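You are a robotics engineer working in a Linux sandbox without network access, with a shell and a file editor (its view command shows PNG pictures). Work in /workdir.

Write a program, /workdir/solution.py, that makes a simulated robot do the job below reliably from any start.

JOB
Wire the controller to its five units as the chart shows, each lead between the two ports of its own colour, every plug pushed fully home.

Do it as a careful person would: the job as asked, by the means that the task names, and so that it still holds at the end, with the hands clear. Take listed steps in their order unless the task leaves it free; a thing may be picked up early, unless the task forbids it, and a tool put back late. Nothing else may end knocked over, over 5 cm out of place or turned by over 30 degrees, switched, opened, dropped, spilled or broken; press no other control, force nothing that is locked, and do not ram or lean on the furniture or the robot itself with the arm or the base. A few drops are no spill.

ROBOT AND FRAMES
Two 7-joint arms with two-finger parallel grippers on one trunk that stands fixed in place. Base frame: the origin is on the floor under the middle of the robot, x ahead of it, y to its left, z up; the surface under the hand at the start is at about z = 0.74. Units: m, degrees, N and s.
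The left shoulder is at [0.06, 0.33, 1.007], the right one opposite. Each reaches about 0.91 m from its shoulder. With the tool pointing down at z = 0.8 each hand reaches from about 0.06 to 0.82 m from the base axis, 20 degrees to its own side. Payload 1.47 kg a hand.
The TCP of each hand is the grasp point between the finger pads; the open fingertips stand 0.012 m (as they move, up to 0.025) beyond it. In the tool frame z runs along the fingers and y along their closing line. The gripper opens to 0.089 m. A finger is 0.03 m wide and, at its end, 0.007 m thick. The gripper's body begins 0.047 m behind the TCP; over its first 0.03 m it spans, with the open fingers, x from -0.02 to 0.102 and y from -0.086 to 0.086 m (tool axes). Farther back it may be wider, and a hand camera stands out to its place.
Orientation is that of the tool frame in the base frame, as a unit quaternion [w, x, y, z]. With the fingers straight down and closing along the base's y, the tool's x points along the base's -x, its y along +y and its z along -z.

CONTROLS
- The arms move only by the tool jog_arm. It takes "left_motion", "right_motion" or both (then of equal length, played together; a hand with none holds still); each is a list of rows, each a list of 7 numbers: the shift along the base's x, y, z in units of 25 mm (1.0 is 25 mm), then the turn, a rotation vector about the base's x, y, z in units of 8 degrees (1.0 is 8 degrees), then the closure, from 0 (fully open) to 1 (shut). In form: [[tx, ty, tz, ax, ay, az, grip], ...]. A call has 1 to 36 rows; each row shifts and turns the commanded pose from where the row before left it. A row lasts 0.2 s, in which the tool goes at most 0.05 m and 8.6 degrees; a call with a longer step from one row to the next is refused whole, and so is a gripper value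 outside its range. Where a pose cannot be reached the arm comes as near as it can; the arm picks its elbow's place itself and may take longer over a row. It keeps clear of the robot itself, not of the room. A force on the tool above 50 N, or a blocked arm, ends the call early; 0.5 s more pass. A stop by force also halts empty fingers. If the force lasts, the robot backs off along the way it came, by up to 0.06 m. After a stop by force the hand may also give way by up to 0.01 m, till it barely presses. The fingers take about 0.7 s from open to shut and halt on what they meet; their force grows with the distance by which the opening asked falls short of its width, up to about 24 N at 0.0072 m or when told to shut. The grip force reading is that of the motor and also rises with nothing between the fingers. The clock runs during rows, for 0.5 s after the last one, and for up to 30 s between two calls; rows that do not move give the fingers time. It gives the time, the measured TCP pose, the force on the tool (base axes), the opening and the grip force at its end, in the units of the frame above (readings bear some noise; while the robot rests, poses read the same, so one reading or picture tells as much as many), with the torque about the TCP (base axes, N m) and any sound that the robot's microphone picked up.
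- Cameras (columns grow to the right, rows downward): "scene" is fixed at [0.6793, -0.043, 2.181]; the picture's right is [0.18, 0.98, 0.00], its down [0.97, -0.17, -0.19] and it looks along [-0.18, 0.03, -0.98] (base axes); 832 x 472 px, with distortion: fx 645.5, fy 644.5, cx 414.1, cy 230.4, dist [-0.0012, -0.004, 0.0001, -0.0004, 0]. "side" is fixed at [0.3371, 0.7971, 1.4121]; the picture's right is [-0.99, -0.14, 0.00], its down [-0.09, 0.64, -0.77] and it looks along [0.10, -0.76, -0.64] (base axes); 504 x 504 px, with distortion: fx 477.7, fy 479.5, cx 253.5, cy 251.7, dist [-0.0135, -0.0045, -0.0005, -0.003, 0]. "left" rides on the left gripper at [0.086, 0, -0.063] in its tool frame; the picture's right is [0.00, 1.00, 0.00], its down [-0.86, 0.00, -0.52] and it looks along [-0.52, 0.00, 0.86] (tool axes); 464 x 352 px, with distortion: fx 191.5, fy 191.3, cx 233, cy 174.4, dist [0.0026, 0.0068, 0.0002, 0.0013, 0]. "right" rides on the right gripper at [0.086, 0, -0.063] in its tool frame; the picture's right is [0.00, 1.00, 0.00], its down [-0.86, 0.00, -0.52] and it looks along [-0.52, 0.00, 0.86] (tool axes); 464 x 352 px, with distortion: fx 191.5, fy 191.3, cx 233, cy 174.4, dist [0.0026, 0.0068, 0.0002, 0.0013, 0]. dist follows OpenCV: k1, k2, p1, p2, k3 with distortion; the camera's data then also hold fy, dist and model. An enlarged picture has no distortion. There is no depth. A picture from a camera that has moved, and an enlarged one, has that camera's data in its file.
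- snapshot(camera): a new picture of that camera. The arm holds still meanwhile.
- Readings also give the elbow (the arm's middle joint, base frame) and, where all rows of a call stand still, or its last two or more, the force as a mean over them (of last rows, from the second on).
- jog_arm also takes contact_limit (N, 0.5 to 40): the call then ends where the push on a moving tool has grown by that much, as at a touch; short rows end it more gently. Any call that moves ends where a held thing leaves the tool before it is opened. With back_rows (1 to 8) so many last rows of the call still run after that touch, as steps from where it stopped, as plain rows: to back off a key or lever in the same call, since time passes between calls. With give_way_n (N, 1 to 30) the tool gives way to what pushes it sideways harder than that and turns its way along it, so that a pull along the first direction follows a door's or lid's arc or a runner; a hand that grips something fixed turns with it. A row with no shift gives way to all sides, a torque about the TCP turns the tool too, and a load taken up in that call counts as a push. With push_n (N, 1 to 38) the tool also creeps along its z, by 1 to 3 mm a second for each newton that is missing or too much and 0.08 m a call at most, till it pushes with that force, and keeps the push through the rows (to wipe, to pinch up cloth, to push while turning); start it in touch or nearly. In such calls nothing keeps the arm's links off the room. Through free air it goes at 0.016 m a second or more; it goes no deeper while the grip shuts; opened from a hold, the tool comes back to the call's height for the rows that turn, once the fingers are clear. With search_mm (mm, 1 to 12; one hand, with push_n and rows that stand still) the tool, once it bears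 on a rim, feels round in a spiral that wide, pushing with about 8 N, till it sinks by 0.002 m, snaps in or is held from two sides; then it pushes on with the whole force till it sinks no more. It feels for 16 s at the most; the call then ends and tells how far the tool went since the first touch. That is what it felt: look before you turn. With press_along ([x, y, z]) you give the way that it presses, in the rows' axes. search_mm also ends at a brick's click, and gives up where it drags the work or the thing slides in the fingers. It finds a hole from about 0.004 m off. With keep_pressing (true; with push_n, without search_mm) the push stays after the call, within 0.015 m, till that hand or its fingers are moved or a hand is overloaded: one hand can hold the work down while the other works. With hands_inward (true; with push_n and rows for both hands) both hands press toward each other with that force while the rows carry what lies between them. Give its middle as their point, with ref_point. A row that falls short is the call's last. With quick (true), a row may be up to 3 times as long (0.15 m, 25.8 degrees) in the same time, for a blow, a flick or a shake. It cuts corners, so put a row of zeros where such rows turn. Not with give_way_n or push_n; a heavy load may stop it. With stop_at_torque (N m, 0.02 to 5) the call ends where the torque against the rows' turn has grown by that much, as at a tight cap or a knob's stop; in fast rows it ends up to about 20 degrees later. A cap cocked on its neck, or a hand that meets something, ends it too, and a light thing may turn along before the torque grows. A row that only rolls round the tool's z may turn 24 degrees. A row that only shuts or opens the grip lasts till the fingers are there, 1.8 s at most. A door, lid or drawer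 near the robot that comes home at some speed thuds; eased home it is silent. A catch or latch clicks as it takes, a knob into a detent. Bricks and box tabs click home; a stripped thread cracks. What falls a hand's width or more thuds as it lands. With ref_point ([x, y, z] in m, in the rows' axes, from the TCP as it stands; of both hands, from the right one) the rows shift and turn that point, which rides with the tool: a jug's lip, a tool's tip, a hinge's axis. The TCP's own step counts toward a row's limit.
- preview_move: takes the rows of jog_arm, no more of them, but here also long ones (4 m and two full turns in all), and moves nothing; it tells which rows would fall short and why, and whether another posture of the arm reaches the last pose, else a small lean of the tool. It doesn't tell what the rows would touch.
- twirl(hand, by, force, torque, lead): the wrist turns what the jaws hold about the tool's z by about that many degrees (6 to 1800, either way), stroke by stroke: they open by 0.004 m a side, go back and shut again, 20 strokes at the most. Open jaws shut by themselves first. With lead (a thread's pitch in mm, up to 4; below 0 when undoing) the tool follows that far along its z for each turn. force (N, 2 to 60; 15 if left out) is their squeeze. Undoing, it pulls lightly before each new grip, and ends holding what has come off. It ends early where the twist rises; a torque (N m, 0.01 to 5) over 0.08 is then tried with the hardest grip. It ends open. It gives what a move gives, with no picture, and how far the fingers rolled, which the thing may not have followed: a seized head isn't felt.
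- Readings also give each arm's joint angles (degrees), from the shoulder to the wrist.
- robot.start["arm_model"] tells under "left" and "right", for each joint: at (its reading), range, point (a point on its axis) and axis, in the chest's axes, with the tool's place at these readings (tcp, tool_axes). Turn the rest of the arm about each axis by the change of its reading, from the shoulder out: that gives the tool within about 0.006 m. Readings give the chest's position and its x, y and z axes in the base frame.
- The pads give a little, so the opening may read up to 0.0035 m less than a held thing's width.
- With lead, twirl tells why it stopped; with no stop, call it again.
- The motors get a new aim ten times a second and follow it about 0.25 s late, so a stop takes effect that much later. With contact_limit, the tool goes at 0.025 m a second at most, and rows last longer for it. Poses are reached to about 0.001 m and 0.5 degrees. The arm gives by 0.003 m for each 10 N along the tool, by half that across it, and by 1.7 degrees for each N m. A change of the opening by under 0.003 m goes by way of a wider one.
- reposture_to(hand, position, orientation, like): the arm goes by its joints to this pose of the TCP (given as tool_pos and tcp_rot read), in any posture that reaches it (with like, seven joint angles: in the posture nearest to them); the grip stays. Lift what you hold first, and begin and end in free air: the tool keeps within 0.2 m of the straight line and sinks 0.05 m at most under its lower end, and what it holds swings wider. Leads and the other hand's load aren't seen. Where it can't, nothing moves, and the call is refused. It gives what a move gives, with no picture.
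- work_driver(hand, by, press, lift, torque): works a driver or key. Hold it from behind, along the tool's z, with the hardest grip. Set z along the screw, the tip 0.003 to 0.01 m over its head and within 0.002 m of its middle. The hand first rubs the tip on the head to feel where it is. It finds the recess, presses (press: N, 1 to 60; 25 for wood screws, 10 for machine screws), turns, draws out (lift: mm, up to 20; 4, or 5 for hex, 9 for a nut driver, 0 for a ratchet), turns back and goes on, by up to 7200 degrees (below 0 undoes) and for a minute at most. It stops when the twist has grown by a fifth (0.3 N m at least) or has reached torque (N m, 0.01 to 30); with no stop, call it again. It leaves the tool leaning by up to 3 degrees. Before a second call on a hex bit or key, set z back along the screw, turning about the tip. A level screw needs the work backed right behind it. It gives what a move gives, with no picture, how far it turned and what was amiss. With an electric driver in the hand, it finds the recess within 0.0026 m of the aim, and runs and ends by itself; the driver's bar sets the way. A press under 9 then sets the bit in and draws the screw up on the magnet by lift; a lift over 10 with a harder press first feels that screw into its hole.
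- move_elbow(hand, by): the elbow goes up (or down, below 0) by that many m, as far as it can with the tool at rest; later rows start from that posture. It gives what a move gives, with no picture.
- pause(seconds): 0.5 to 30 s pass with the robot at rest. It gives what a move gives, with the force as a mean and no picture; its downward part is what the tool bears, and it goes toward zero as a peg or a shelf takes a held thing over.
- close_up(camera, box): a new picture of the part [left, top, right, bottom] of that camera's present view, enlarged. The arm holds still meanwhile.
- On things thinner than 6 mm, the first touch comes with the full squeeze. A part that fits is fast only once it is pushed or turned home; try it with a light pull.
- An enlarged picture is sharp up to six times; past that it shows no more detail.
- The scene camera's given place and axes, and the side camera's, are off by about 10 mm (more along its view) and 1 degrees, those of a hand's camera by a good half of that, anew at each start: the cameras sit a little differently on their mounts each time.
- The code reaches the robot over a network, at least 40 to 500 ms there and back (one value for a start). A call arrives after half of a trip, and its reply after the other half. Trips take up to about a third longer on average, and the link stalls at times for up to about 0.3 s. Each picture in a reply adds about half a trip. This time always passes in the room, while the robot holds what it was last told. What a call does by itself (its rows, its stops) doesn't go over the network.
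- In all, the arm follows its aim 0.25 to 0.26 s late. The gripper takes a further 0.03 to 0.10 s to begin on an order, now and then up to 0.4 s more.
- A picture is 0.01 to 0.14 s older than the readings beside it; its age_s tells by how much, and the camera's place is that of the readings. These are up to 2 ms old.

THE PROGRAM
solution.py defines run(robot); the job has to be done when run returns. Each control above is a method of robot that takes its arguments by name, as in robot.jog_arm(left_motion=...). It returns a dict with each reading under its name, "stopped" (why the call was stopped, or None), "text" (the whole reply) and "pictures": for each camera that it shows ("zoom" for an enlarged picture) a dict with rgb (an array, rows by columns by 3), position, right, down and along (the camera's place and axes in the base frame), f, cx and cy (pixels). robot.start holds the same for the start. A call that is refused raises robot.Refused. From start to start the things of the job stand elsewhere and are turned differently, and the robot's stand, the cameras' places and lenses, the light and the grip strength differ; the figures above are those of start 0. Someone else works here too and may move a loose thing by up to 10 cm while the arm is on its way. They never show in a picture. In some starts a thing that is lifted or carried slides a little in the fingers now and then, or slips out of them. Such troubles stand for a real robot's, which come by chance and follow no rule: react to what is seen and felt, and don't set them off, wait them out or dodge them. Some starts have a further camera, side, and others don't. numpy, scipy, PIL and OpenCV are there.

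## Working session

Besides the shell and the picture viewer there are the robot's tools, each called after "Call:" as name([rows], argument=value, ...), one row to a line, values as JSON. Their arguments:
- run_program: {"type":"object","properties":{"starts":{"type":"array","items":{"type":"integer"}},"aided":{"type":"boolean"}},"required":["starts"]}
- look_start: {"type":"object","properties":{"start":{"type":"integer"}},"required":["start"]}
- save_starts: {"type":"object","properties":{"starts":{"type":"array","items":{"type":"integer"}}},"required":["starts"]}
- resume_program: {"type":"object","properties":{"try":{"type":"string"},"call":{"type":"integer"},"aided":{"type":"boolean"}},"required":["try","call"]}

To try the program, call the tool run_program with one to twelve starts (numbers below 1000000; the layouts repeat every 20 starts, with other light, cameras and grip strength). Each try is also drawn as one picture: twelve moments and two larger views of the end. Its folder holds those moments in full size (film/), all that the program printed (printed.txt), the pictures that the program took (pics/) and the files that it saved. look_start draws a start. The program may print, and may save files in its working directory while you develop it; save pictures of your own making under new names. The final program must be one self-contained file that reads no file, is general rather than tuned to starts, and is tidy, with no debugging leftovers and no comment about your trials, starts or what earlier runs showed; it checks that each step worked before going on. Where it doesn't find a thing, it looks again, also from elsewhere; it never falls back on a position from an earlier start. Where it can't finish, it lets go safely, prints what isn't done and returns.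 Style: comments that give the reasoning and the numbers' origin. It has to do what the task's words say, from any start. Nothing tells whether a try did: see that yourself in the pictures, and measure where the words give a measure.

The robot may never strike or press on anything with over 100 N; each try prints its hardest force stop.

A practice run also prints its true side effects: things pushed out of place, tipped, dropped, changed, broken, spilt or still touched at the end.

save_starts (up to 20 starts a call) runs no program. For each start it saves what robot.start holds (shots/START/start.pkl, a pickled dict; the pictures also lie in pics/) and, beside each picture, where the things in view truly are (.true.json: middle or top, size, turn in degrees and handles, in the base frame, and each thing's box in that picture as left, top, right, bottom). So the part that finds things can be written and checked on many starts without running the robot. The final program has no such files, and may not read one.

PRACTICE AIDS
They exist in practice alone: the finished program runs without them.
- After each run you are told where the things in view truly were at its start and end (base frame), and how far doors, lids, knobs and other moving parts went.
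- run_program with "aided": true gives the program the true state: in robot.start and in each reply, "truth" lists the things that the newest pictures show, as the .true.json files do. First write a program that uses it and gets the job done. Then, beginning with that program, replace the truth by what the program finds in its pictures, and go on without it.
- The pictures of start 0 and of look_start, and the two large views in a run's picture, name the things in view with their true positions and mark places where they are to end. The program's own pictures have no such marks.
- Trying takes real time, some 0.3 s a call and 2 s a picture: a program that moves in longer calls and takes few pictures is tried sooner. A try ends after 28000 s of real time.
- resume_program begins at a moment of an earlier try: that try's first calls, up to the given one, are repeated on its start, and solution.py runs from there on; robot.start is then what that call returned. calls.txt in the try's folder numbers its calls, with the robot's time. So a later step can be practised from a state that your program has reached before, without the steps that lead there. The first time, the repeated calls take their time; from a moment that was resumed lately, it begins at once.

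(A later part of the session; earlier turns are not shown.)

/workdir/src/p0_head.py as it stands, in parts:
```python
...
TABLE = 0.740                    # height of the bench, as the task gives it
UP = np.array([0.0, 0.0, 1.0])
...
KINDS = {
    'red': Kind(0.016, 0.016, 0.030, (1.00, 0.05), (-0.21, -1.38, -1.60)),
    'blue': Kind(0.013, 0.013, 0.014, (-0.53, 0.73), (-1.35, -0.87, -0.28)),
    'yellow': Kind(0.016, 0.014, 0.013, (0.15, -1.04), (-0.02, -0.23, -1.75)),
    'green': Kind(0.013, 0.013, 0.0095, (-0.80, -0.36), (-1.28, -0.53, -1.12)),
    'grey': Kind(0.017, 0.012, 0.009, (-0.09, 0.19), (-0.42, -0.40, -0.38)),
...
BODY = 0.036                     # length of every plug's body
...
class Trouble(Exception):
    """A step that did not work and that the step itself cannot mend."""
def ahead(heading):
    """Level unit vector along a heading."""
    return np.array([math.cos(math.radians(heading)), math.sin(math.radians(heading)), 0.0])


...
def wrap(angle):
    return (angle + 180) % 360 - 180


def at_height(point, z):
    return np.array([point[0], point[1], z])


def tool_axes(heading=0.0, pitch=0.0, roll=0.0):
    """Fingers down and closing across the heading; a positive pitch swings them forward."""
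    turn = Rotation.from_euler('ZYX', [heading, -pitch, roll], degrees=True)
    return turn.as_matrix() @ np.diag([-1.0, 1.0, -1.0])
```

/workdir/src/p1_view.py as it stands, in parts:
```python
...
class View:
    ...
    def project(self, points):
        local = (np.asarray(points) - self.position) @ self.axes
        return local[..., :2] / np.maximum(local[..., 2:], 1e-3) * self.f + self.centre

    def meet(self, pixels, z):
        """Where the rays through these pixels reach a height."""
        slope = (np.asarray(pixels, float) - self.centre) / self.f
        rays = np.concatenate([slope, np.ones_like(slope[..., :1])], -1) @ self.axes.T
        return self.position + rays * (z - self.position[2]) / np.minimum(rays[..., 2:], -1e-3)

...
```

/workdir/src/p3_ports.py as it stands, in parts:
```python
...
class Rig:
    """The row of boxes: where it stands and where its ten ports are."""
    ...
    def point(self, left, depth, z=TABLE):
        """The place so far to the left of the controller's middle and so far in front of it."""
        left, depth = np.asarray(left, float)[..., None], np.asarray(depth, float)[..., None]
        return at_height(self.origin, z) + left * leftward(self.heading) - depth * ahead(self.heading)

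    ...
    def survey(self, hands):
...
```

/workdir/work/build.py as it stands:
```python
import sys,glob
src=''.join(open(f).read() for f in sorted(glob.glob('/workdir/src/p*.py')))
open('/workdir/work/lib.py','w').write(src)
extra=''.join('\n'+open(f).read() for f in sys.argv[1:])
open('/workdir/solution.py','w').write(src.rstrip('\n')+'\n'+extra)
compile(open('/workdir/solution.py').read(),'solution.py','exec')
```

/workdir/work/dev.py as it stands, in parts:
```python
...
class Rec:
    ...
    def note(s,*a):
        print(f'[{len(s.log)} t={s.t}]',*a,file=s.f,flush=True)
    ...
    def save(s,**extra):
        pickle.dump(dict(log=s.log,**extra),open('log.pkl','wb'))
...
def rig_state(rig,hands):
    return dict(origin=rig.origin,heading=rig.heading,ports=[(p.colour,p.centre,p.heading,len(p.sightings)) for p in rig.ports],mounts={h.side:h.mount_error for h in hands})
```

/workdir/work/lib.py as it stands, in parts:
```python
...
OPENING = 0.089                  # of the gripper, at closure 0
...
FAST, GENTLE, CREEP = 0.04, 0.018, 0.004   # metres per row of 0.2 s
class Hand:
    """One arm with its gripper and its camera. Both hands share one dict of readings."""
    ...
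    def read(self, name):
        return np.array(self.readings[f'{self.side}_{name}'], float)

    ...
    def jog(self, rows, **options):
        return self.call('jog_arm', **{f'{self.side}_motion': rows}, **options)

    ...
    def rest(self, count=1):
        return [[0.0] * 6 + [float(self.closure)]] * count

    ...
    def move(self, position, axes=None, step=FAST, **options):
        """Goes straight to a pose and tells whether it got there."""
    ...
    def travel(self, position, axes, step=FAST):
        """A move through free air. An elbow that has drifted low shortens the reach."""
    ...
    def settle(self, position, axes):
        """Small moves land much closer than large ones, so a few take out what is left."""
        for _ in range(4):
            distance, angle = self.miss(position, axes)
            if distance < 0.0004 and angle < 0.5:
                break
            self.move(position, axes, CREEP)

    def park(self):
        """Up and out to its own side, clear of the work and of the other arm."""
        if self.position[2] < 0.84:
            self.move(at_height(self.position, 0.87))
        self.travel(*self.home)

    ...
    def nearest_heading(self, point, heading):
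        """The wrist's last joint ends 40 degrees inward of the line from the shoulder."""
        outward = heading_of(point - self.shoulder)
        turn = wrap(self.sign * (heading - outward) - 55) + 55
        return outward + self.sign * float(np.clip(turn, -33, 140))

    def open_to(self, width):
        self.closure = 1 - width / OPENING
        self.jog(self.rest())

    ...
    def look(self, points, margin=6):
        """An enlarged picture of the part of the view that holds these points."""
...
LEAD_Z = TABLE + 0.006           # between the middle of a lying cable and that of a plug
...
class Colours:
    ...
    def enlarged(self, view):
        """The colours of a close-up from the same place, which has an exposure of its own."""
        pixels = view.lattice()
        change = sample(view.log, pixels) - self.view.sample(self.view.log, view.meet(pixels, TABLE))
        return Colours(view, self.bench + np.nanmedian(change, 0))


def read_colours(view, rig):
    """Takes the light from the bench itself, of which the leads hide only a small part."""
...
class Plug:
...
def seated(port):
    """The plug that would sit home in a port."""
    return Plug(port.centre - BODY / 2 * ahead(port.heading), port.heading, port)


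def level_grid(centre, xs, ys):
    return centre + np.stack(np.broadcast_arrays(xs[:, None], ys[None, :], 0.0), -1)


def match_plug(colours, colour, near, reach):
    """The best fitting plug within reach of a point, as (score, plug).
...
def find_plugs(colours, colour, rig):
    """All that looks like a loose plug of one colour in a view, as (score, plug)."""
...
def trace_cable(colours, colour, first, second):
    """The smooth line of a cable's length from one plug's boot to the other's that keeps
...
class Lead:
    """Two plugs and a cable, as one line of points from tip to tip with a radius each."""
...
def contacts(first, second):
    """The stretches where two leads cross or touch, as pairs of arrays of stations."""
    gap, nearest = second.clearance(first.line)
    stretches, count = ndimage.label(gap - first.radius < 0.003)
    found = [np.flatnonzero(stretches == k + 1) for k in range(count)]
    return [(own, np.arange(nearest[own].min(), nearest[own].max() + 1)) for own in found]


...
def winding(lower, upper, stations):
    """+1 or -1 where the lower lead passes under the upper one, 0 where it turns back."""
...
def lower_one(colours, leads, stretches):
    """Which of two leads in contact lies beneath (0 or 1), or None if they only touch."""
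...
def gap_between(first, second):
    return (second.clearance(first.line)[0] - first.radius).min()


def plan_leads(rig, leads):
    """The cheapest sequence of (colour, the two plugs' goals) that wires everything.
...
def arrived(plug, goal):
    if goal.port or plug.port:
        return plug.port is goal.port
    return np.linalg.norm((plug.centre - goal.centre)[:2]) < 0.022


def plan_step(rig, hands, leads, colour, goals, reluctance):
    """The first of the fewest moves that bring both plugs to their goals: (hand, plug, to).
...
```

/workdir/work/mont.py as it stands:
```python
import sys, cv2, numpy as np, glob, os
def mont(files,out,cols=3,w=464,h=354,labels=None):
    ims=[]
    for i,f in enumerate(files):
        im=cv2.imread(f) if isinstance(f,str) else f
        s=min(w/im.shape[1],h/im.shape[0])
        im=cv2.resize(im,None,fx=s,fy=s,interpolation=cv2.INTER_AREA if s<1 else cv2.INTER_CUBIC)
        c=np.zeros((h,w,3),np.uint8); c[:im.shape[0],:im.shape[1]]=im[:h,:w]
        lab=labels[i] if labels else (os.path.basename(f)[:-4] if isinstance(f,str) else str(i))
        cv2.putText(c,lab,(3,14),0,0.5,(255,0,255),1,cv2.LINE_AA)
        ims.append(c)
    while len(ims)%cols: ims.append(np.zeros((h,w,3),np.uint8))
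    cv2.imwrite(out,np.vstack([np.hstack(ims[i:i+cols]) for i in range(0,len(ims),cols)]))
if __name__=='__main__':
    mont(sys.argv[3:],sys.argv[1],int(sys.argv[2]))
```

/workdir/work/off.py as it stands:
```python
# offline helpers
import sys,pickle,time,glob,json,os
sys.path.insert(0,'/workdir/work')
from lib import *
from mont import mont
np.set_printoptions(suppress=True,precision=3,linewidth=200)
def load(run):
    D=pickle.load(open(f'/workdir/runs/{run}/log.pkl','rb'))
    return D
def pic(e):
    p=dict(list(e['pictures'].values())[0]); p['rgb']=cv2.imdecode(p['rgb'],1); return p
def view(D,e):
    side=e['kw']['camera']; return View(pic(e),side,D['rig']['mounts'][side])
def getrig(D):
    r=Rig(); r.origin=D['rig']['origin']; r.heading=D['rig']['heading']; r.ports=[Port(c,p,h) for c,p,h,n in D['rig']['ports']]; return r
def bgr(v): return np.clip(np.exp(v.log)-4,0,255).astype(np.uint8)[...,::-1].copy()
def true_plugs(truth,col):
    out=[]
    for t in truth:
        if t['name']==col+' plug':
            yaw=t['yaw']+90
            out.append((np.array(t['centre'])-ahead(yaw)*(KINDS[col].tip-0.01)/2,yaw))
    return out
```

```bash
cd /workdir && cat > src/p6_job.py <<'E'
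# ---------------------------------------------------------------------------- the job

FINGER_REACH = 0.0254            # shut on a plug, the fingertips stand this far below the TCP
GRIP_Z = TABLE + FINGER_REACH + 0.0047   # so the tips just pass over a cable beside the plug
CARRY_Z = TABLE + 0.115          # takes a held plug 0.04 m over those already plugged in
SPARE = 0.012                    # how much wider than a plug the fingers open


@dataclass
class Hold:
    """A plug in a hand: its middle is so far ahead of the TCP and so far below it."""
    colour: str
    forward: float
    below: float

    def tool_position(self, plug):
        return plug.centre - self.forward * ahead(plug.heading) + self.below * UP


class Job:
    def __init__(self, robot):
        readings = dict(robot.start)
        self.hands = [Hand(robot, side, readings) for side in ('left', 'right')]
        self.rig = Rig()
        self.filled = set()      # ports whose plug is home
        self.failures = []       # (hand, place) of each plug that could not be taken

    def other(self, hand):
        return self.hands[hand is self.hands[0]]

    # ------------------------------------------------------------------------ looking

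    def lookout(self, hand, left, depth=0.17):
        """The pose from which the camera, 0.45 m up, sees the bench past the fingers."""
        axes = tool_axes(self.rig.heading, -22)
        return self.rig.point(left, depth, TABLE + 0.45) - axes @ hand.mount[0], axes

    def look_over(self, shift=(0.0, 0.0)):
        """Finds all leads in three views from above, and which lies on which."""
        rig = self.rig
        busy = min(self.hands, key=lambda hand: abs(rig.left(hand.position)))
        stations = []
        for hand, left in ((busy, busy.sign * 0.3), (self.other(busy), -busy.sign * 0.3), (busy, 0.0)):
            left, depth = left + shift[0], 0.17 + shift[1]
            pose = self.lookout(hand, left, depth)
            hand.closure = 0.0
            hand.travel(*pose)
            view = hand.look(rig.point(left, depth + np.array([-0.18, 0.28])), margin=2)
            stations.append((hand, pose, read_colours(view, rig)))
        views = [colours for _, _, colours in stations]

        def nearest(point):
            return min(views, key=lambda colours: abs(rig.left(colours.view.position) - rig.left(point)))

        plugs = {colour: self.choose_plugs(views, colour) for colour in KINDS}
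        if any(len(pair) < 2 for pair in plugs.values()):
            return None
        traced = functools.cache(
            lambda colours, colour: Lead(colour, plugs[colour], trace_cable(colours, colour, *plugs[colour])))
        leads = {colour: traced(nearest((first.centre + second.centre) / 2), colour)
                 for colour, (first, second) in plugs.items()}
        for hand, pose, colours in stations[::-1]:
            for pair in itertools.combinations(leads.values(), 2):
                if all(lead.wired for lead in pair) or gap_between(*pair) > 0.02:
                    continue
                # A cable in the air shifts from view to view, so both are traced in this one.
                pair = [traced(colours, lead.colour) for lead in pair]
                for stretches in contacts(*pair):
                    points = pair[0].line[stretches[0]]
                    if nearest(points.mean(0)) is not colours:
                        continue
                    hand.travel(*pose)
                    k = lower_one(colours.enlarged(hand.look(points, margin=12)), pair, stretches)
                    if k is not None:
                        covers, upper = leads[pair[k].colour].covers, pair[1 - k].colour
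                        covers[upper] = covers.get(upper, 0) + winding(pair[k], pair[1 - k], stretches[k])
        return leads

    def choose_plugs(self, views, colour):
        """The two plugs of a colour: those in ports, then the best seen loose ones."""
        plugs = [seated(port) for port in self.rig.pair(colour) if port in self.filled]
        if len(plugs) == 2:
            return plugs
        found = []
        for colours in views:
            # Seen at a slant, a plug in a port seems to lie on the bench further off.
            ghosts = [colours.view.meet(colours.view.project(plug.centre), LEAD_Z)
                      for plug in plugs if plug.port]
            for score, plug in find_plugs(colours, colour, self.rig):
                if score > 1.1 and all(np.linalg.norm(plug.centre - ghost) > 0.025 for ghost in ghosts):
                    slant = abs(self.rig.left(plug.centre) - self.rig.left(colours.view.position))
                    found.append((score - slant, plug))
        for _, plug in sorted(found, key=lambda item: -item[0]):
            if all(np.linalg.norm(plug.centre - other.centre) > 0.015 for other in plugs):
                plugs.append(plug)
        return plugs[:2]

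    def find_leads(self):
        for shift in ((0.0, 0.0), (0.06, -0.07), (-0.06, 0.04)):
            leads = self.look_over(shift)
            if leads:
                return leads
        raise Trouble('not all plugs can be seen')

    # ------------------------------------------------------------------------ handling

    def take(self, hand, colour, plug):
        """Looks at a plug from close by and grips its body from above."""
        kind = KINDS[colour]
        self.other(hand).park()
        hand.closure = 0.3
        hand.travel(at_height(plug.centre, TABLE + 0.13),
                    tool_axes(hand.nearest_heading(plug.centre, plug.heading)))
        around = np.array([-0.045, 0.045])
        colours = read_colours(hand.look(level_grid(plug.centre, around, around)), self.rig)
        score, plug = match_plug(colours, colour, plug.centre, 0.015)
        if score < 1.1:
            raise Trouble(f'the {colour} plug is no longer where it was')
        heading = hand.nearest_heading(plug.centre, plug.heading)
        axes = tool_axes(heading)
        # A grip 3 mm behind the middle keeps the fingers 6 mm off the face when the plug is home.
        hold = Hold(colour, 0.003, 0.0)
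        grip = at_height(plug.centre - hold.forward * ahead(heading), GRIP_Z)
        askew = math.radians(abs(wrap(heading - plug.heading)))
        hand.closure = 1 - (kind.width + SPARE + BODY * math.sin(askew)) / OPENING
        hand.travel(grip + 0.03 * UP, axes, GENTLE)
        hand.move(grip + 0.022 * UP, axes, CREEP)
        if not hand.move(grip, axes, CREEP, contact_limit=6):
            raise Trouble(f'the fingers met something above the {colour} plug')
        hand.settle(grip, axes)
        hand.open_to(0.0)
        hand.jog(hand.rest())
        if abs(hand.width - kind.width) > 0.0012:
            raise Trouble(f'the grip on the {colour} plug is {hand.width * 1000:.1f} mm wide')
        hold.below = hand.position[2] - TABLE - kind.height / 2
        self.in_hand(hand, hold)
        return hold

    def in_hand(self, hand, hold):
        kind = KINDS[hold.colour]
        points = [[-hold.forward - a, 0, hold.below + z] for a in (-0.03, 0.02 + kind.tip) for z in (-0.01, 0.01)]
        return hand.look(hand.position + np.array(points) @ hand.axes.T, margin=6)

    def carry(self, hand, position, heading):
        """Up, over and down to just above a tool position."""
        axes = tool_axes(heading)
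        hand.travel(at_height(hand.position, CARRY_Z), hand.axes, GENTLE)
        hand.travel(at_height(position, CARRY_Z), axes, GENTLE)
        hand.travel(position + 0.012 * UP, axes, GENTLE)

    def release(self, hand, colour):
        hand.open_to(KINDS[colour].width + SPARE)
        hand.move(at_height(hand.position, TABLE + 0.13), step=GENTLE)

    def lay_down(self, hand, hold, target):
        resting = Plug(at_height(target.centre, TABLE + KINDS[hold.colour].height / 2), target.heading)
        position = hold.tool_position(resting)
        self.carry(hand, position, target.heading)
        self.in_hand(hand, hold)
        hand.move(position + 0.0005 * UP, tool_axes(target.heading), CREEP, contact_limit=4)
        self.release(hand, hold.colour)

    def plug_in(self, hand, hold, port):
        kind = KINDS[hold.colour]
        way, axes = ahead(port.heading), tool_axes(port.heading)
        home = hold.tool_position(seated(port))
        before = home - (kind.tip + 0.006) * way
        self.carry(hand, before - 0.004 * way, port.heading)
        hand.move(before, axes, CREEP)
        hand.settle(before, axes)
        self.in_hand(hand, hold)
        self.push(hand, hold, port, home)
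        self.filled.add(port)
        self.release(hand, hold.colour)

    def reluctance(self, hand, plug):
        """Dislike of a grip that the wrist cannot line up, or that has failed before."""
        askew = abs(wrap(hand.nearest_heading(plug.centre, plug.heading) - plug.heading))
        failed = sum(h is hand and np.linalg.norm(plug.centre - place) < 0.02 for h, place in self.failures)
        return askew / 20 + 10 * (askew > 35) + 2 * failed

    def wire(self):
        self.hands[1].park()
        self.rig.survey(self.hands)
        for hand in self.hands:
            hand.home = self.lookout(hand, hand.sign * 0.3)
        colour = goals = None
        for _ in range(45):
            if len(self.filled) == len(self.rig.ports):
                return
            leads = self.find_leads()
            if colour is None or all(any(arrived(plug, goal) for plug in leads[colour].plugs) for goal in goals):
                colour, goals = plan_leads(self.rig, leads)[0]
            step = plan_step(self.rig, self.hands, leads, colour, goals, self.reluctance)
            hand, plug, target = step
            try:
                hold = self.take(hand, colour, plug)
                if target.port:
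                    self.plug_in(hand, hold, target.port)
                else:
                    self.lay_down(hand, hold, target)
            except Trouble as trouble:
                print(trouble)
                self.failures.append((hand, plug.centre))
                self.release(hand, colour)
                colour = None


E
cat >> work/dev.py <<'E'
def instrument(robot):
    g=globals()
    def wrapf(name,after):
        f=g[name]
        def w(*a,**k):
            r=f(*a,**k); after(r,*a,**k); return r
        g[name]=w
    def ud(rig,p): return f'({rig.left(p.centre):.3f},{rig.depth(p.centre):.3f},{wrap(p.heading-rig.heading):.0f}{"P" if p.port else ""})'
    wrapf('plan_leads',lambda r,rig,leads,*a: robot.note('PLAN',[(c,'wire' if p[0].port else ud(rig,p[0])) for c,p in r]))
    wrapf('plan_step',lambda r,rig,hands,leads,c,*a: robot.note('STEP',c,None if r is None else (r[0].side,ud(rig,r[1]),ud(rig,r[2]))))
    def method(name,after=None):
        f=getattr(Job,name)
        def w(self,*a,**k):
            old=robot.tag; robot.tag=name
            try: r=f(self,*a,**k)
            except Trouble as t:
                robot.note('TROUBLE in',name,t); raise
            finally: robot.tag=old
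            if after: after(self,r,*a)
            return r
        setattr(Job,name,w)
    def seen(self,leads,*a):
        robot.surveys.append((len(robot.log),None if not leads else {c:(l.line,[(p.centre,p.heading,bool(p.port)) for p in l.plugs],dict(l.covers)) for c,l in leads.items()}))
        robot.note('SEEN',None if not leads else ' '.join(c+''.join(ud(self.rig,p) for p in l.plugs)+(str(l.covers) if l.covers else '') for c,l in leads.items() if not l.wired))
    robot.surveys=[]
    method('look_over',seen)
    for n in ('take','in_hand','carry','release','lay_down','plug_in'): method(n)
E
cat > work/e9.py <<'E'
def run(robot):
    robot=Rec(robot); instrument(robot); job=Job(robot)
    def push(self,hand,hold,port,home):
        way=ahead(port.heading); f0=hand.read('ft_force'); out=[]
        def rec(r):
            d=hand.position-home; f=hand.read('ft_force')-f0
            out.append(f"{d@way*1e3:.1f}:{-f@way:.1f}"+(f"[{f[1]:.0f},{f[2]:.0f}]" if max(abs(f[1:]))>2.5 else '')+('!'+r['text'].split('heard:')[1].split('\n')[0] if 'heard:' in r['text'] else ''))
            return -f@way
        for k in range(40):
            left=(home-hand.position)@way
            s=0.004 if 0.010<left<KINDS[hold.colour].tip-0.006 else 0.0015
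            r=hand.jog([[*map(float,way*s/0.025),0,0,0,1.0]])
            if rec(r)>22: break
        out.append('|')
        for k in range(30):
            r=hand.jog([[*map(float,-way*0.002/0.025),0,0,0,1.0]])
            if rec(r)<(-3.5 if len(self.filled)%2 else -25) or (home-hand.position)@way>0.004: break
        out.append('|')
        r=hand.jog([[*map(float,way*0.002/0.025),0,0,0,1.0]]*15,contact_limit=20); rec(r)
        f=hand.read('ft_force')-f0
        r=hand.jog([[*map(float,way*(f@way)/2200/0.025),0,0,0,1.0]]); rec(r)
        robot.note('PUSH',hold.colour,' '.join(out))
    Job.push=push
    try: job.wire()
    except Exception: traceback.print_exc()
    for h in job.hands: h.park()
    robot.snapshot(camera='scene')
    robot.save(rig=rig_state(job.rig,job.hands),surveys=robot.surveys)
E
python3 work/build.py work/dev.py work/e9.py
```

```text
(no output)
```

Call:
run_program(starts=[0,2,18,19], aided=true)

```text
start 0: the program ran to its end; ended at 94 s after 59 calls; force stops 0; side effects: none; picture: runs/011_start0/film.png
truly, at the start (base frame, m): red lead middle [0.358, 0.167, 0.743]; red plug middle [0.502, 0.189, 0.748], turned -102.0 degrees; red plug middle [0.48, 0.087, 0.748], turned -102.0 degrees; blue lead middle [0.313, -0.017, 0.742]; blue plug middle [0.451, -0.002, 0.746], turned -106.0 degrees; blue plug middle [0.423, -0.102, 0.746], turned -106.0 degrees; yellow lead middle [0.477, 0.443, 0.743]; yellow plug middle [0.611, 0.407, 0.747], turned -127.0 degrees; yellow plug middle [0.548, 0.324, 0.747], turned -127.0 degrees; green lead middle [0.382, -0.38, 0.743]; green plug middle [0.482, -0.286, 0.746], turned -69.0 degrees; green plug middle [0.519, -0.383, 0.746], turned -69.0 degrees; grey lead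 middle [0.427, 0.038, 0.748]; grey plug middle [0.564, 0.033, 0.746], turned -117.0 degrees; grey plug middle [0.517, -0.059, 0.746], turned -117.0 degrees
truly, at the end (base frame, m): red lead middle [0.358, 0.167, 0.743]; red plug middle [0.502, 0.189, 0.748], turned -102.0 degrees; red plug middle [0.48, 0.087, 0.748], turned -102.0 degrees; blue lead middle [0.313, -0.017, 0.742]; blue plug middle [0.451, -0.002, 0.746], turned -106.0 degrees; blue plug middle [0.423, -0.102, 0.746], turned -106.0 degrees; yellow lead middle [0.477, 0.443, 0.743]; yellow plug middle [0.611, 0.407, 0.747], turned -127.0 degrees; yellow plug middle [0.548, 0.324, 0.747], turned -127.0 degrees; green lead middle [0.382, -0.38, 0.743]; green plug middle [0.482, -0.286, 0.746], turned -69.0 degrees; green plug middle [0.519, -0.383, 0.746], turned -69.0 degrees; grey lead middle [0.427, 0.038, 0.748]; grey plug middle [0.564, 0.033, 0.746], turned -117.0 degrees; grey plug middle [0.517, -0.059, 0.746], turned -117.0 degrees
Traceback (most recent call last):
  File "solution.py", line 1238, in run
    try: job.wire()
         ~~~~~~~~^^
  File "solution.py", line 1140, in wire
    leads = self.find_leads()
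  File "solution.py", line 1049, in find_leads
    leads = self.look_over(shift)
  File "solution.py", line 1201, in w
    try: r=f(self,*a,**k)
           ~^^^^^^^^^^^^^
  File "solution.py", line 996, in look_over
    hand.travel(*pose)
    ~~~~~~~~~~~^^^^^^^
  File "solution.py", line 222, in travel
    raise Trouble(f'the {self.side} hand cannot get to {position.round(2)}')
<run_path>.Trouble: the right hand cannot get to [ 0.5  -0.01  1.1 ]

start 2: the program ran to its end; ended at 77 s after 59 calls; force stops 0; side effects: none; picture: runs/011_start2/film.png
truly, at the start (base frame, m): red lead middle [0.419, 0.175, 0.743]; red plug middle [0.558, 0.222, 0.748], turned -92.0 degrees; red plug middle [0.554, 0.118, 0.748], turned -92.0 degrees; blue lead middle [0.377, -0.118, 0.743]; blue plug middle [0.517, -0.113, 0.746], turned -110.0 degrees; blue plug middle [0.481, -0.21, 0.746], turned -110.0 degrees; yellow lead middle [0.28, 0.261, 0.74]; yellow plug middle [0.418, 0.268, 0.747], turned -109.0 degrees; yellow plug middle [0.383, 0.169, 0.747], turned -109.0 degrees; green lead middle [0.4, -0.345, 0.743]; green plug middle [0.536, -0.334, 0.746], turned -108.0 degrees; green plug middle [0.504, -0.433, 0.746], turned -108.0 degrees; grey lead middle [0.365, -0.002, 0.743]; grey plug middle [0.492, 0.045, 0.746], turned -92.0 degrees; grey plug middle [0.489, -0.059, 0.746], turned -92.0 degrees
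truly, at the end (base frame, m): red lead middle [0.419, 0.175, 0.743]; red plug middle [0.558, 0.222, 0.748], turned -92.0 degrees; red plug middle [0.554, 0.118, 0.748], turned -92.0 degrees; blue lead middle [0.377, -0.118, 0.743]; blue plug middle [0.517, -0.113, 0.746], turned -110.0 degrees; blue plug middle [0.481, -0.21, 0.746], turned -110.0 degrees; yellow lead middle [0.28, 0.261, 0.74]; yellow plug middle [0.418, 0.268, 0.747], turned -109.0 degrees; yellow plug middle [0.383, 0.169, 0.747], turned -109.0 degrees; green lead middle [0.4, -0.345, 0.743]; green plug middle [0.536, -0.334, 0.746], turned -108.0 degrees; green plug middle [0.504, -0.433, 0.746], turned -108.0 degrees; grey lead middle [0.365, -0.002, 0.743]; grey plug middle [0.492, 0.045, 0.746], turned -92.0 degrees; grey plug middle [0.489, -0.059, 0.746], turned -92.0 degrees
Traceback (most recent call last):
  File "solution.py", line 1238, in run
    try: job.wire()
         ~~~~~~~~^^
  File "solution.py", line 1140, in wire
    leads = self.find_leads()
  File "solution.py", line 1049, in find_leads
    leads = self.look_over(shift)
  File "solution.py", line 1201, in w
    try: r=f(self,*a,**k)
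           ~^^^^^^^^^^^^^
  File "solution.py", line 996, in look_over
    hand.travel(*pose)
    ~~~~~~~~~~~^^^^^^^
  File "solution.py", line 222, in travel
    raise Trouble(f'the {self.side} hand cannot get to {position.round(2)}')
<run_path>.Trouble: the right hand cannot get to [ 0.5  -0.01  1.1 ]

start 18: the program ran to its end; ended at 126 s after 84 calls; force stops 0; side effects: none; picture: runs/011_start18/film.png
truly, at the start (base frame, m): red lead middle [0.328, 0.204, 0.743]; red plug middle [0.465, 0.256, 0.748], turned -90.0 degrees; red plug middle [0.465, 0.152, 0.748], turned -90.0 degrees; blue lead middle [0.273, -0.053, 0.743]; blue plug middle [0.393, 0.017, 0.746], turned -82.0 degrees; blue plug middle [0.408, -0.086, 0.746], turned -82.0 degrees; yellow lead middle [0.377, 0.41, 0.743]; yellow plug middle [0.512, 0.441, 0.747], turned -99.0 degrees; yellow plug middle [0.496, 0.338, 0.747], turned -99.0 degrees; green lead middle [0.36, -0.296, 0.743]; green plug middle [0.488, -0.248, 0.746], turned -92.0 degrees; green plug middle [0.484, -0.352, 0.746], turned -92.0 degrees; grey lead middle [0.358, -0.112, 0.743]; grey plug middle [0.468, -0.031, 0.746], turned -76.0 degrees; grey plug middle [0.493, -0.132, 0.746], turned -76.0 degrees
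truly, at the end (base frame, m): red lead middle [0.328, 0.204, 0.743]; red plug middle [0.465, 0.256, 0.748], turned -90.0 degrees; red plug middle [0.465, 0.152, 0.748], turned -90.0 degrees; blue lead middle [0.273, -0.053, 0.743]; blue plug middle [0.393, 0.017, 0.746], turned -82.0 degrees; blue plug middle [0.408, -0.086, 0.746], turned -82.0 degrees; yellow lead middle [0.355, 0.417, 0.743]; yellow plug middle [0.466, 0.493, 0.747], turned -88.0 degrees; yellow plug middle [0.496, 0.338, 0.747], turned -99.0 degrees; green lead middle [0.36, -0.296, 0.743]; green plug middle [0.488, -0.248, 0.746], turned -92.0 degrees; green plug middle [0.484, -0.352, 0.746], turned -92.0 degrees; grey lead middle [0.358, -0.112, 0.743]; grey plug middle [0.468, -0.031, 0.746], turned -76.0 degrees; grey plug middle [0.493, -0.132, 0.746], turned -76.0 degrees
Traceback (most recent call last):
  File "solution.py", line 1238, in run
    try: job.wire()
         ~~~~~~~~^^
  File "solution.py", line 1140, in wire
    leads = self.find_leads()
  File "solution.py", line 1049, in find_leads
    leads = self.look_over(shift)
  File "solution.py", line 1201, in w
    try: r=f(self,*a,**k)
           ~^^^^^^^^^^^^^
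  File "solution.py", line 996, in look_over
    hand.travel(*pose)
    ~~~~~~~~~~~^^^^^^^
  File "solution.py", line 222, in travel
    raise Trouble(f'the {self.side} hand cannot get to {position.round(2)}')
<run_path>.Trouble: the right hand cannot get to [0.45 0.04 1.1 ]

start 19: the program ran to its end; ended at 71 s after 61 calls; force stops 0; side effects: none; picture: runs/011_start19/film.png
truly, at the start (base frame, m): red lead middle [0.319, 0.153, 0.743]; red plug middle [0.464, 0.14, 0.748], turned -116.0 degrees; red plug middle [0.419, 0.047, 0.748], turned -116.0 degrees; blue lead middle [0.324, -0.123, 0.743]; blue plug middle [0.444, -0.052, 0.746], turned -81.0 degrees; blue plug middle [0.459, -0.155, 0.746], turned -81.0 degrees; yellow lead middle [0.411, 0.386, 0.743]; yellow plug middle [0.538, 0.441, 0.747], turned -89.0 degrees; yellow plug middle [0.541, 0.337, 0.747], turned -89.0 degrees; green lead middle [0.309, -0.316, 0.742]; green plug middle [0.404, -0.217, 0.746], turned -66.0 degrees; green plug middle [0.446, -0.313, 0.746], turned -66.0 degrees; grey lead middle [0.44, 0.092, 0.749]; grey plug middle [0.559, 0.142, 0.746], turned -86.0 degrees; grey plug middle [0.566, 0.039, 0.746], turned -86.0 degrees; wiring chart middle [0.872, 0.11, 0.873], turned -91.0 degrees
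truly, at the end (base frame, m): red lead middle [0.319, 0.153, 0.743]; red plug middle [0.464, 0.14, 0.748], turned -116.0 degrees; red plug middle [0.419, 0.047, 0.748], turned -116.0 degrees; blue lead middle [0.324, -0.123, 0.743]; blue plug middle [0.444, -0.052, 0.746], turned -81.0 degrees; blue plug middle [0.459, -0.155, 0.746], turned -81.0 degrees; yellow lead middle [0.411, 0.386, 0.743]; yellow plug middle [0.538, 0.441, 0.747], turned -89.0 degrees; yellow plug middle [0.541, 0.337, 0.747], turned -89.0 degrees; green lead middle [0.309, -0.316, 0.742]; green plug middle [0.404, -0.217, 0.746], turned -66.0 degrees; green plug middle [0.446, -0.313, 0.746], turned -66.0 degrees; grey lead middle [0.44, 0.092, 0.749]; grey plug middle [0.559, 0.142, 0.746], turned -86.0 degrees; grey plug middle [0.566, 0.039, 0.746], turned -86.0 degrees
Traceback (most recent call last):
  File "solution.py", line 1238, in run
    try: job.wire()
         ~~~~~~~~^^
  File "solution.py", line 1140, in wire
    leads = self.find_leads()
  File "solution.py", line 1049, in find_leads
    leads = self.look_over(shift)
  File "solution.py", line 1201, in w
    try: r=f(self,*a,**k)
           ~^^^^^^^^^^^^^
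  File "solution.py", line 996, in look_over
    hand.travel(*pose)
    ~~~~~~~~~~~^^^^^^^
  File "solution.py", line 222, in travel
    raise Trouble(f'the {self.side} hand cannot get to {position.round(2)}')
<run_path>.Trouble: the left hand cannot get to [0.5  0.04 1.1 ]
```

```bash
cd /workdir && cat > work/calls.py <<'E'
import sys; sys.path.insert(0,'/workdir/work')
from off import *
D=load(sys.argv[1]); a=int(sys.argv[2]); b=int(sys.argv[3]) if len(sys.argv)>3 else None
for i,e in list(enumerate(D['log']))[a:b]:
    ex=[x[:230] for x in e['extra'] if 'joints allow' not in x and x.strip()]
    if e['call'] in('close_up','snapshot'): print(i+1,e['tag'],e['call'],e['kw']); continue
    h=e['kw'].get('hand') or ('left' if 'left_motion' in e['kw'] else 'right')
    if h+'_tool_pos' not in e: print(i+1,e['call'],ex); continue
    print(i+1,e['tag'],e['call'][:4],h[0],e['t'],e[h+'_tool_pos'],'F',e[h+'_ft_force'],'w',e[h+'_width'],np.round(e[h+'_joint angles']).astype(int) if '-j' in sys.argv else '',e['stopped'] or '',ex or '')
E
python3 work/calls.py 011_start0 50 100 -j; python3 work/calls.py 011_start19 52 100 -j;  python3 work/calls.py 011_start18 60 100 -j; cat runs/011_start18/dev.txt
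```

```text
51 look_over close_up {'camera': 'right', 'box': [93, 9, 371, 221]}
52 look_over jog_ l 83.5 [0.4987, 0.2879, 1.0995] F [0.5, -0.2, 0.2] w 0.089 [ 132  -53  -78   73  -41  127 -137]  
53 look_over close_up {'camera': 'left', 'box': [92, 6, 373, 219]}
54 look_over jog_ r 86.8 [0.5038, -0.0564, 1.098] F [0.8, -0.2, -0.7] w 0.0887 [ 175  -56  -89   46  -44  127 -122]  ['right hand out of reach, approached as far as the arm can: row 7 (row 7: joint 1 at its end (1 is at the shoulder); short by 0.011 m and 0.0 degrees)']
55 look_over move r 88.1 [0.5037, -0.0565, 1.0981] F [-0.4, 0.1, 0.2] w 0.0887 [ 175  -52  -96   47  -38  124 -124]  ['right hand out of reach, approached as far as the arm can: row 1']
56 look_over jog_ r 89.3 [0.5039, -0.0556, 1.0979] F [0.2, -0.5, 0.4] w 0.0887 [ 176  -52  -96   47  -38  124 -124]  ['right hand out of reach, approached as far as the arm can: row 1 (row 1: joint 1 at its end (1 is at the shoulder); short by 0.022 m and 0.0 degrees)']
57 look_over move r 90.6 [0.5038, -0.0555, 1.098] F [0.3, -1.0, 0.0] w 0.0887 [ 176  -52  -96   47  -38  124 -124]  ['right hand out of reach, approached as far as the arm can: row 1']
58  jog_ r 93.3 [0.5015, -0.3093, 1.0957] F [-0.1, 0.0, 0.2] w 0.0887 [ 129  -49  -82   74  -38  125 -142]  
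59  snapshot {'camera': 'scene'}
53 look_over close_up {'camera': 'left', 'box': [90, 4, 373, 218]}
54 look_over jog_ r 63.4 [0.5018, -0.2592, 1.1009] F [-0.6, 0.5, 0.3] w 0.0887 [ 137  -33 -103   73  -22  117 -150]  
55 look_over close_up {'camera': 'right', 'box': [92, 4, 374, 218]}
56 look_over jog_ l 66.0 [0.4997, 0.054, 1.0992] F [0.5, 0.6, 0.5] w 0.0887 [ 175  -53  -94   47  -39  125 -123]  ['left hand out of reach, approached as far as the arm can: row 8 (row 8: joint 1 at its end (1 is at the shoulder); short by 0.014 m and 0.0 degrees)']
57 look_over move l 67.0 [0.5002, 0.0544, 1.099] F [-0.4, 0.2, -0.3] w 0.0887 [ 176  -52  -97   47  -37  124 -124]  ['left hand out of reach, approached as far as the arm can: row 1']
58 look_over jog_ l 67.8 [0.4997, 0.0531, 1.0985] F [0.3, 0.5, -0.1] w 0.0887 [ 176  -52  -95   47  -38  125 -124]  ['left hand out of reach, approached as far as the arm can: row 1 (row 1: joint 1 at its end (1 is at the shoulder); short by 0.013 m and 0.0 degrees)']
59 look_over move l 68.7 [0.4996, 0.053, 1.0986] F [0.0, -0.2, 0.2] w 0.0887 [ 176  -52  -96   48  -37  124 -124]  ['left hand out of reach, approached as far as the arm can: row 1']
60  jog_ l 71.2 [0.5, 0.3405, 1.0999] F [-0.1, -0.8, 0.8] w 0.0887 [ 126  -48  -82   73  -38  126 -147]  
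61  snapshot {'camera': 'scene'}
61 take jog_ l 96.6 [0.5078, 0.4408, 0.7707] F [-0.5, 0.1, 0.5] w 0.0281 [  98  -50 -108  126  -62   55 -161]  
62 take jog_ l 97.8 [0.5093, 0.4416, 0.7699] F [0.1, -0.1, 0.1] w 0.0281 [  98  -50 -109  125  -62   56 -162]  
63 take jog_ l 98.9 [0.508, 0.4409, 0.7696] F [-0.1, -0.3, 0.0] w 0.0281 [  98  -49 -109  126  -61   54 -163]  
64 take jog_ l 100.0 [0.5081, 0.4407, 0.7709] F [-0.1, -0.2, 0.9] w 0.0281 [  98  -49 -109  126  -62   54 -162]  
65 take jog_ l 101.2 [0.5082, 0.4414, 0.7695] F [-0.2, 0.1, -0.4] w 0.0281 [  98  -49 -109  125  -61   54 -162]  
66 take jog_ l 102.5 [0.5082, 0.4415, 0.7695] F [-0.2, 0.7, -0.5] w 0.0159 [  98  -49 -109  125  -61   54 -162]  
67 take jog_ l 103.5 [0.5082, 0.4415, 0.7695] F [0.0, -0.1, -0.4] w 0.0159 [  98  -49 -109  125  -61   54 -162]  
68 in_hand close_up {'camera': 'left', 'box': [161, 170, 303, 278]}
69 carry jog_ l 105.8 [0.5085, 0.4416, 0.8552] F [-0.3, -0.2, 0.0] w 0.0159 [  90  -44  -95  124  -51   63 -167]  
70 carry jog_ l 107.5 [0.462, 0.4935, 0.8557] F [0.4, -0.5, 0.3] w 0.0159 [  75  -43  -90  130  -51   62 -164]  
71 carry jog_ l 109.4 [0.4632, 0.4947, 0.7821] F [0.4, 0.3, -0.5] w 0.0159 [  84  -46 -104  131  -60   54 -160]  
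72 in_hand close_up {'camera': 'left', 'box': [161, 170, 303, 278]}
73 lay_down jog_ l 111.7 [0.4627, 0.4934, 0.7706] F [1.0, -0.2, 0.7] w 0.0159 [  86  -47 -107  131  -61   53 -158] stopped in row 5 (left hand): the force on the tool changed by as much as was asked; the commanded pose now lies on the row's line, as far along as the tool got ["stopped in row 5 (left hand): the force on the tool changed by as much as was asked; the commanded pose now lies on the row's line, as far along as the tool got"]
74 release jog_ l 112.8 [0.4627, 0.4934, 0.7706] F [-0.2, 0.9, -0.5] w 0.0279 [  86  -47 -107  131  -61   53 -158]  
75 release jog_ l 114.9 [0.4624, 0.4935, 0.8704] F [-0.6, 0.1, 0.3] w 0.0279 [  74  -43  -88  129  -49   64 -165]  
76 look_over close_up {'camera': 'right', 'box': [93, 5, 374, 218]}
77 look_over jog_ l 117.7 [0.4521, 0.3401, 1.0992] F [0.1, -0.6, 0.1] w 0.0887 [ 106  -28  -86   89  -21  114 -159]  
78 look_over close_up {'camera': 'left', 'box': [91, 6, 373, 219]}
79 look_over jog_ r 120.5 [0.4533, 0.0008, 1.0998] F [-0.3, -1.3, 0.7] w 0.0892 [ 175  -49  -96   57  -30  117 -116]  ['right hand out of reach, approached as far as the arm can: row 8 (row 8: joint 1 at its end (1 is at the shoulder); short by 0.039 m and 1.0 degrees)']
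80 look_over move r 121.6 [0.4534, 0.0005, 1.1] F [0.1, 0.1, -0.1] w 0.0892 [ 175  -49  -96   57  -30  117 -116]  ['right hand out of reach, approached as far as the arm can: row 1']
81 look_over jog_ r 122.6 [0.4526, 0.0014, 1.0997] F [0.5, 0.4, -0.1] w 0.0892 [ 175  -51  -92   57  -34  119 -114]  ['right hand out of reach, approached as far as the arm can: row 1 (row 1: joint 1 at its end (1 is at the shoulder); short by 0.039 m and 1.0 degrees)']
82 look_over move r 123.6 [0.4524, 0.0012, 1.0995] F [1.6, 0.0, -1.0] w 0.0892 [ 175  -50  -95   57  -31  118 -115]  ['right hand out of reach, approached as far as the arm can: row 1']
83  jog_ r 126.0 [0.4504, -0.2587, 1.0985] F [0.3, 0.1, -0.1] w 0.0892 [ 123  -48  -74   87  -32  120 -133]  
84  snapshot {'camera': 'scene'}
[56 t=72.8] SEEN red(0.217,0.111,0)(0.113,0.111,2) blue(-0.023,0.175,8)(-0.125,0.160,9) yellow(0.299,0.072,-7)(0.401,0.056,-9) green(-0.288,0.078,-0)(-0.392,0.081,-1) grey(-0.071,0.097,16)(-0.171,0.071,18){'blue': -1}
[56 t=72.8] PLAN [('yellow', '(0.454,0.100,0)'), ('red', 'wire'), ('blue', 'wire'), ('grey', '(-0.146,0.270,0)'), ('yellow', 'wire'), ('green', 'wire'), ('grey', 'wire')]
[56 t=72.8] STEP yellow ('left', '(0.401,0.056,-9)', '(0.454,0.100,1)')
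[82 t=123.6] TROUBLE in look_over the right hand cannot get to [0.45 0.04 1.1 ]
```

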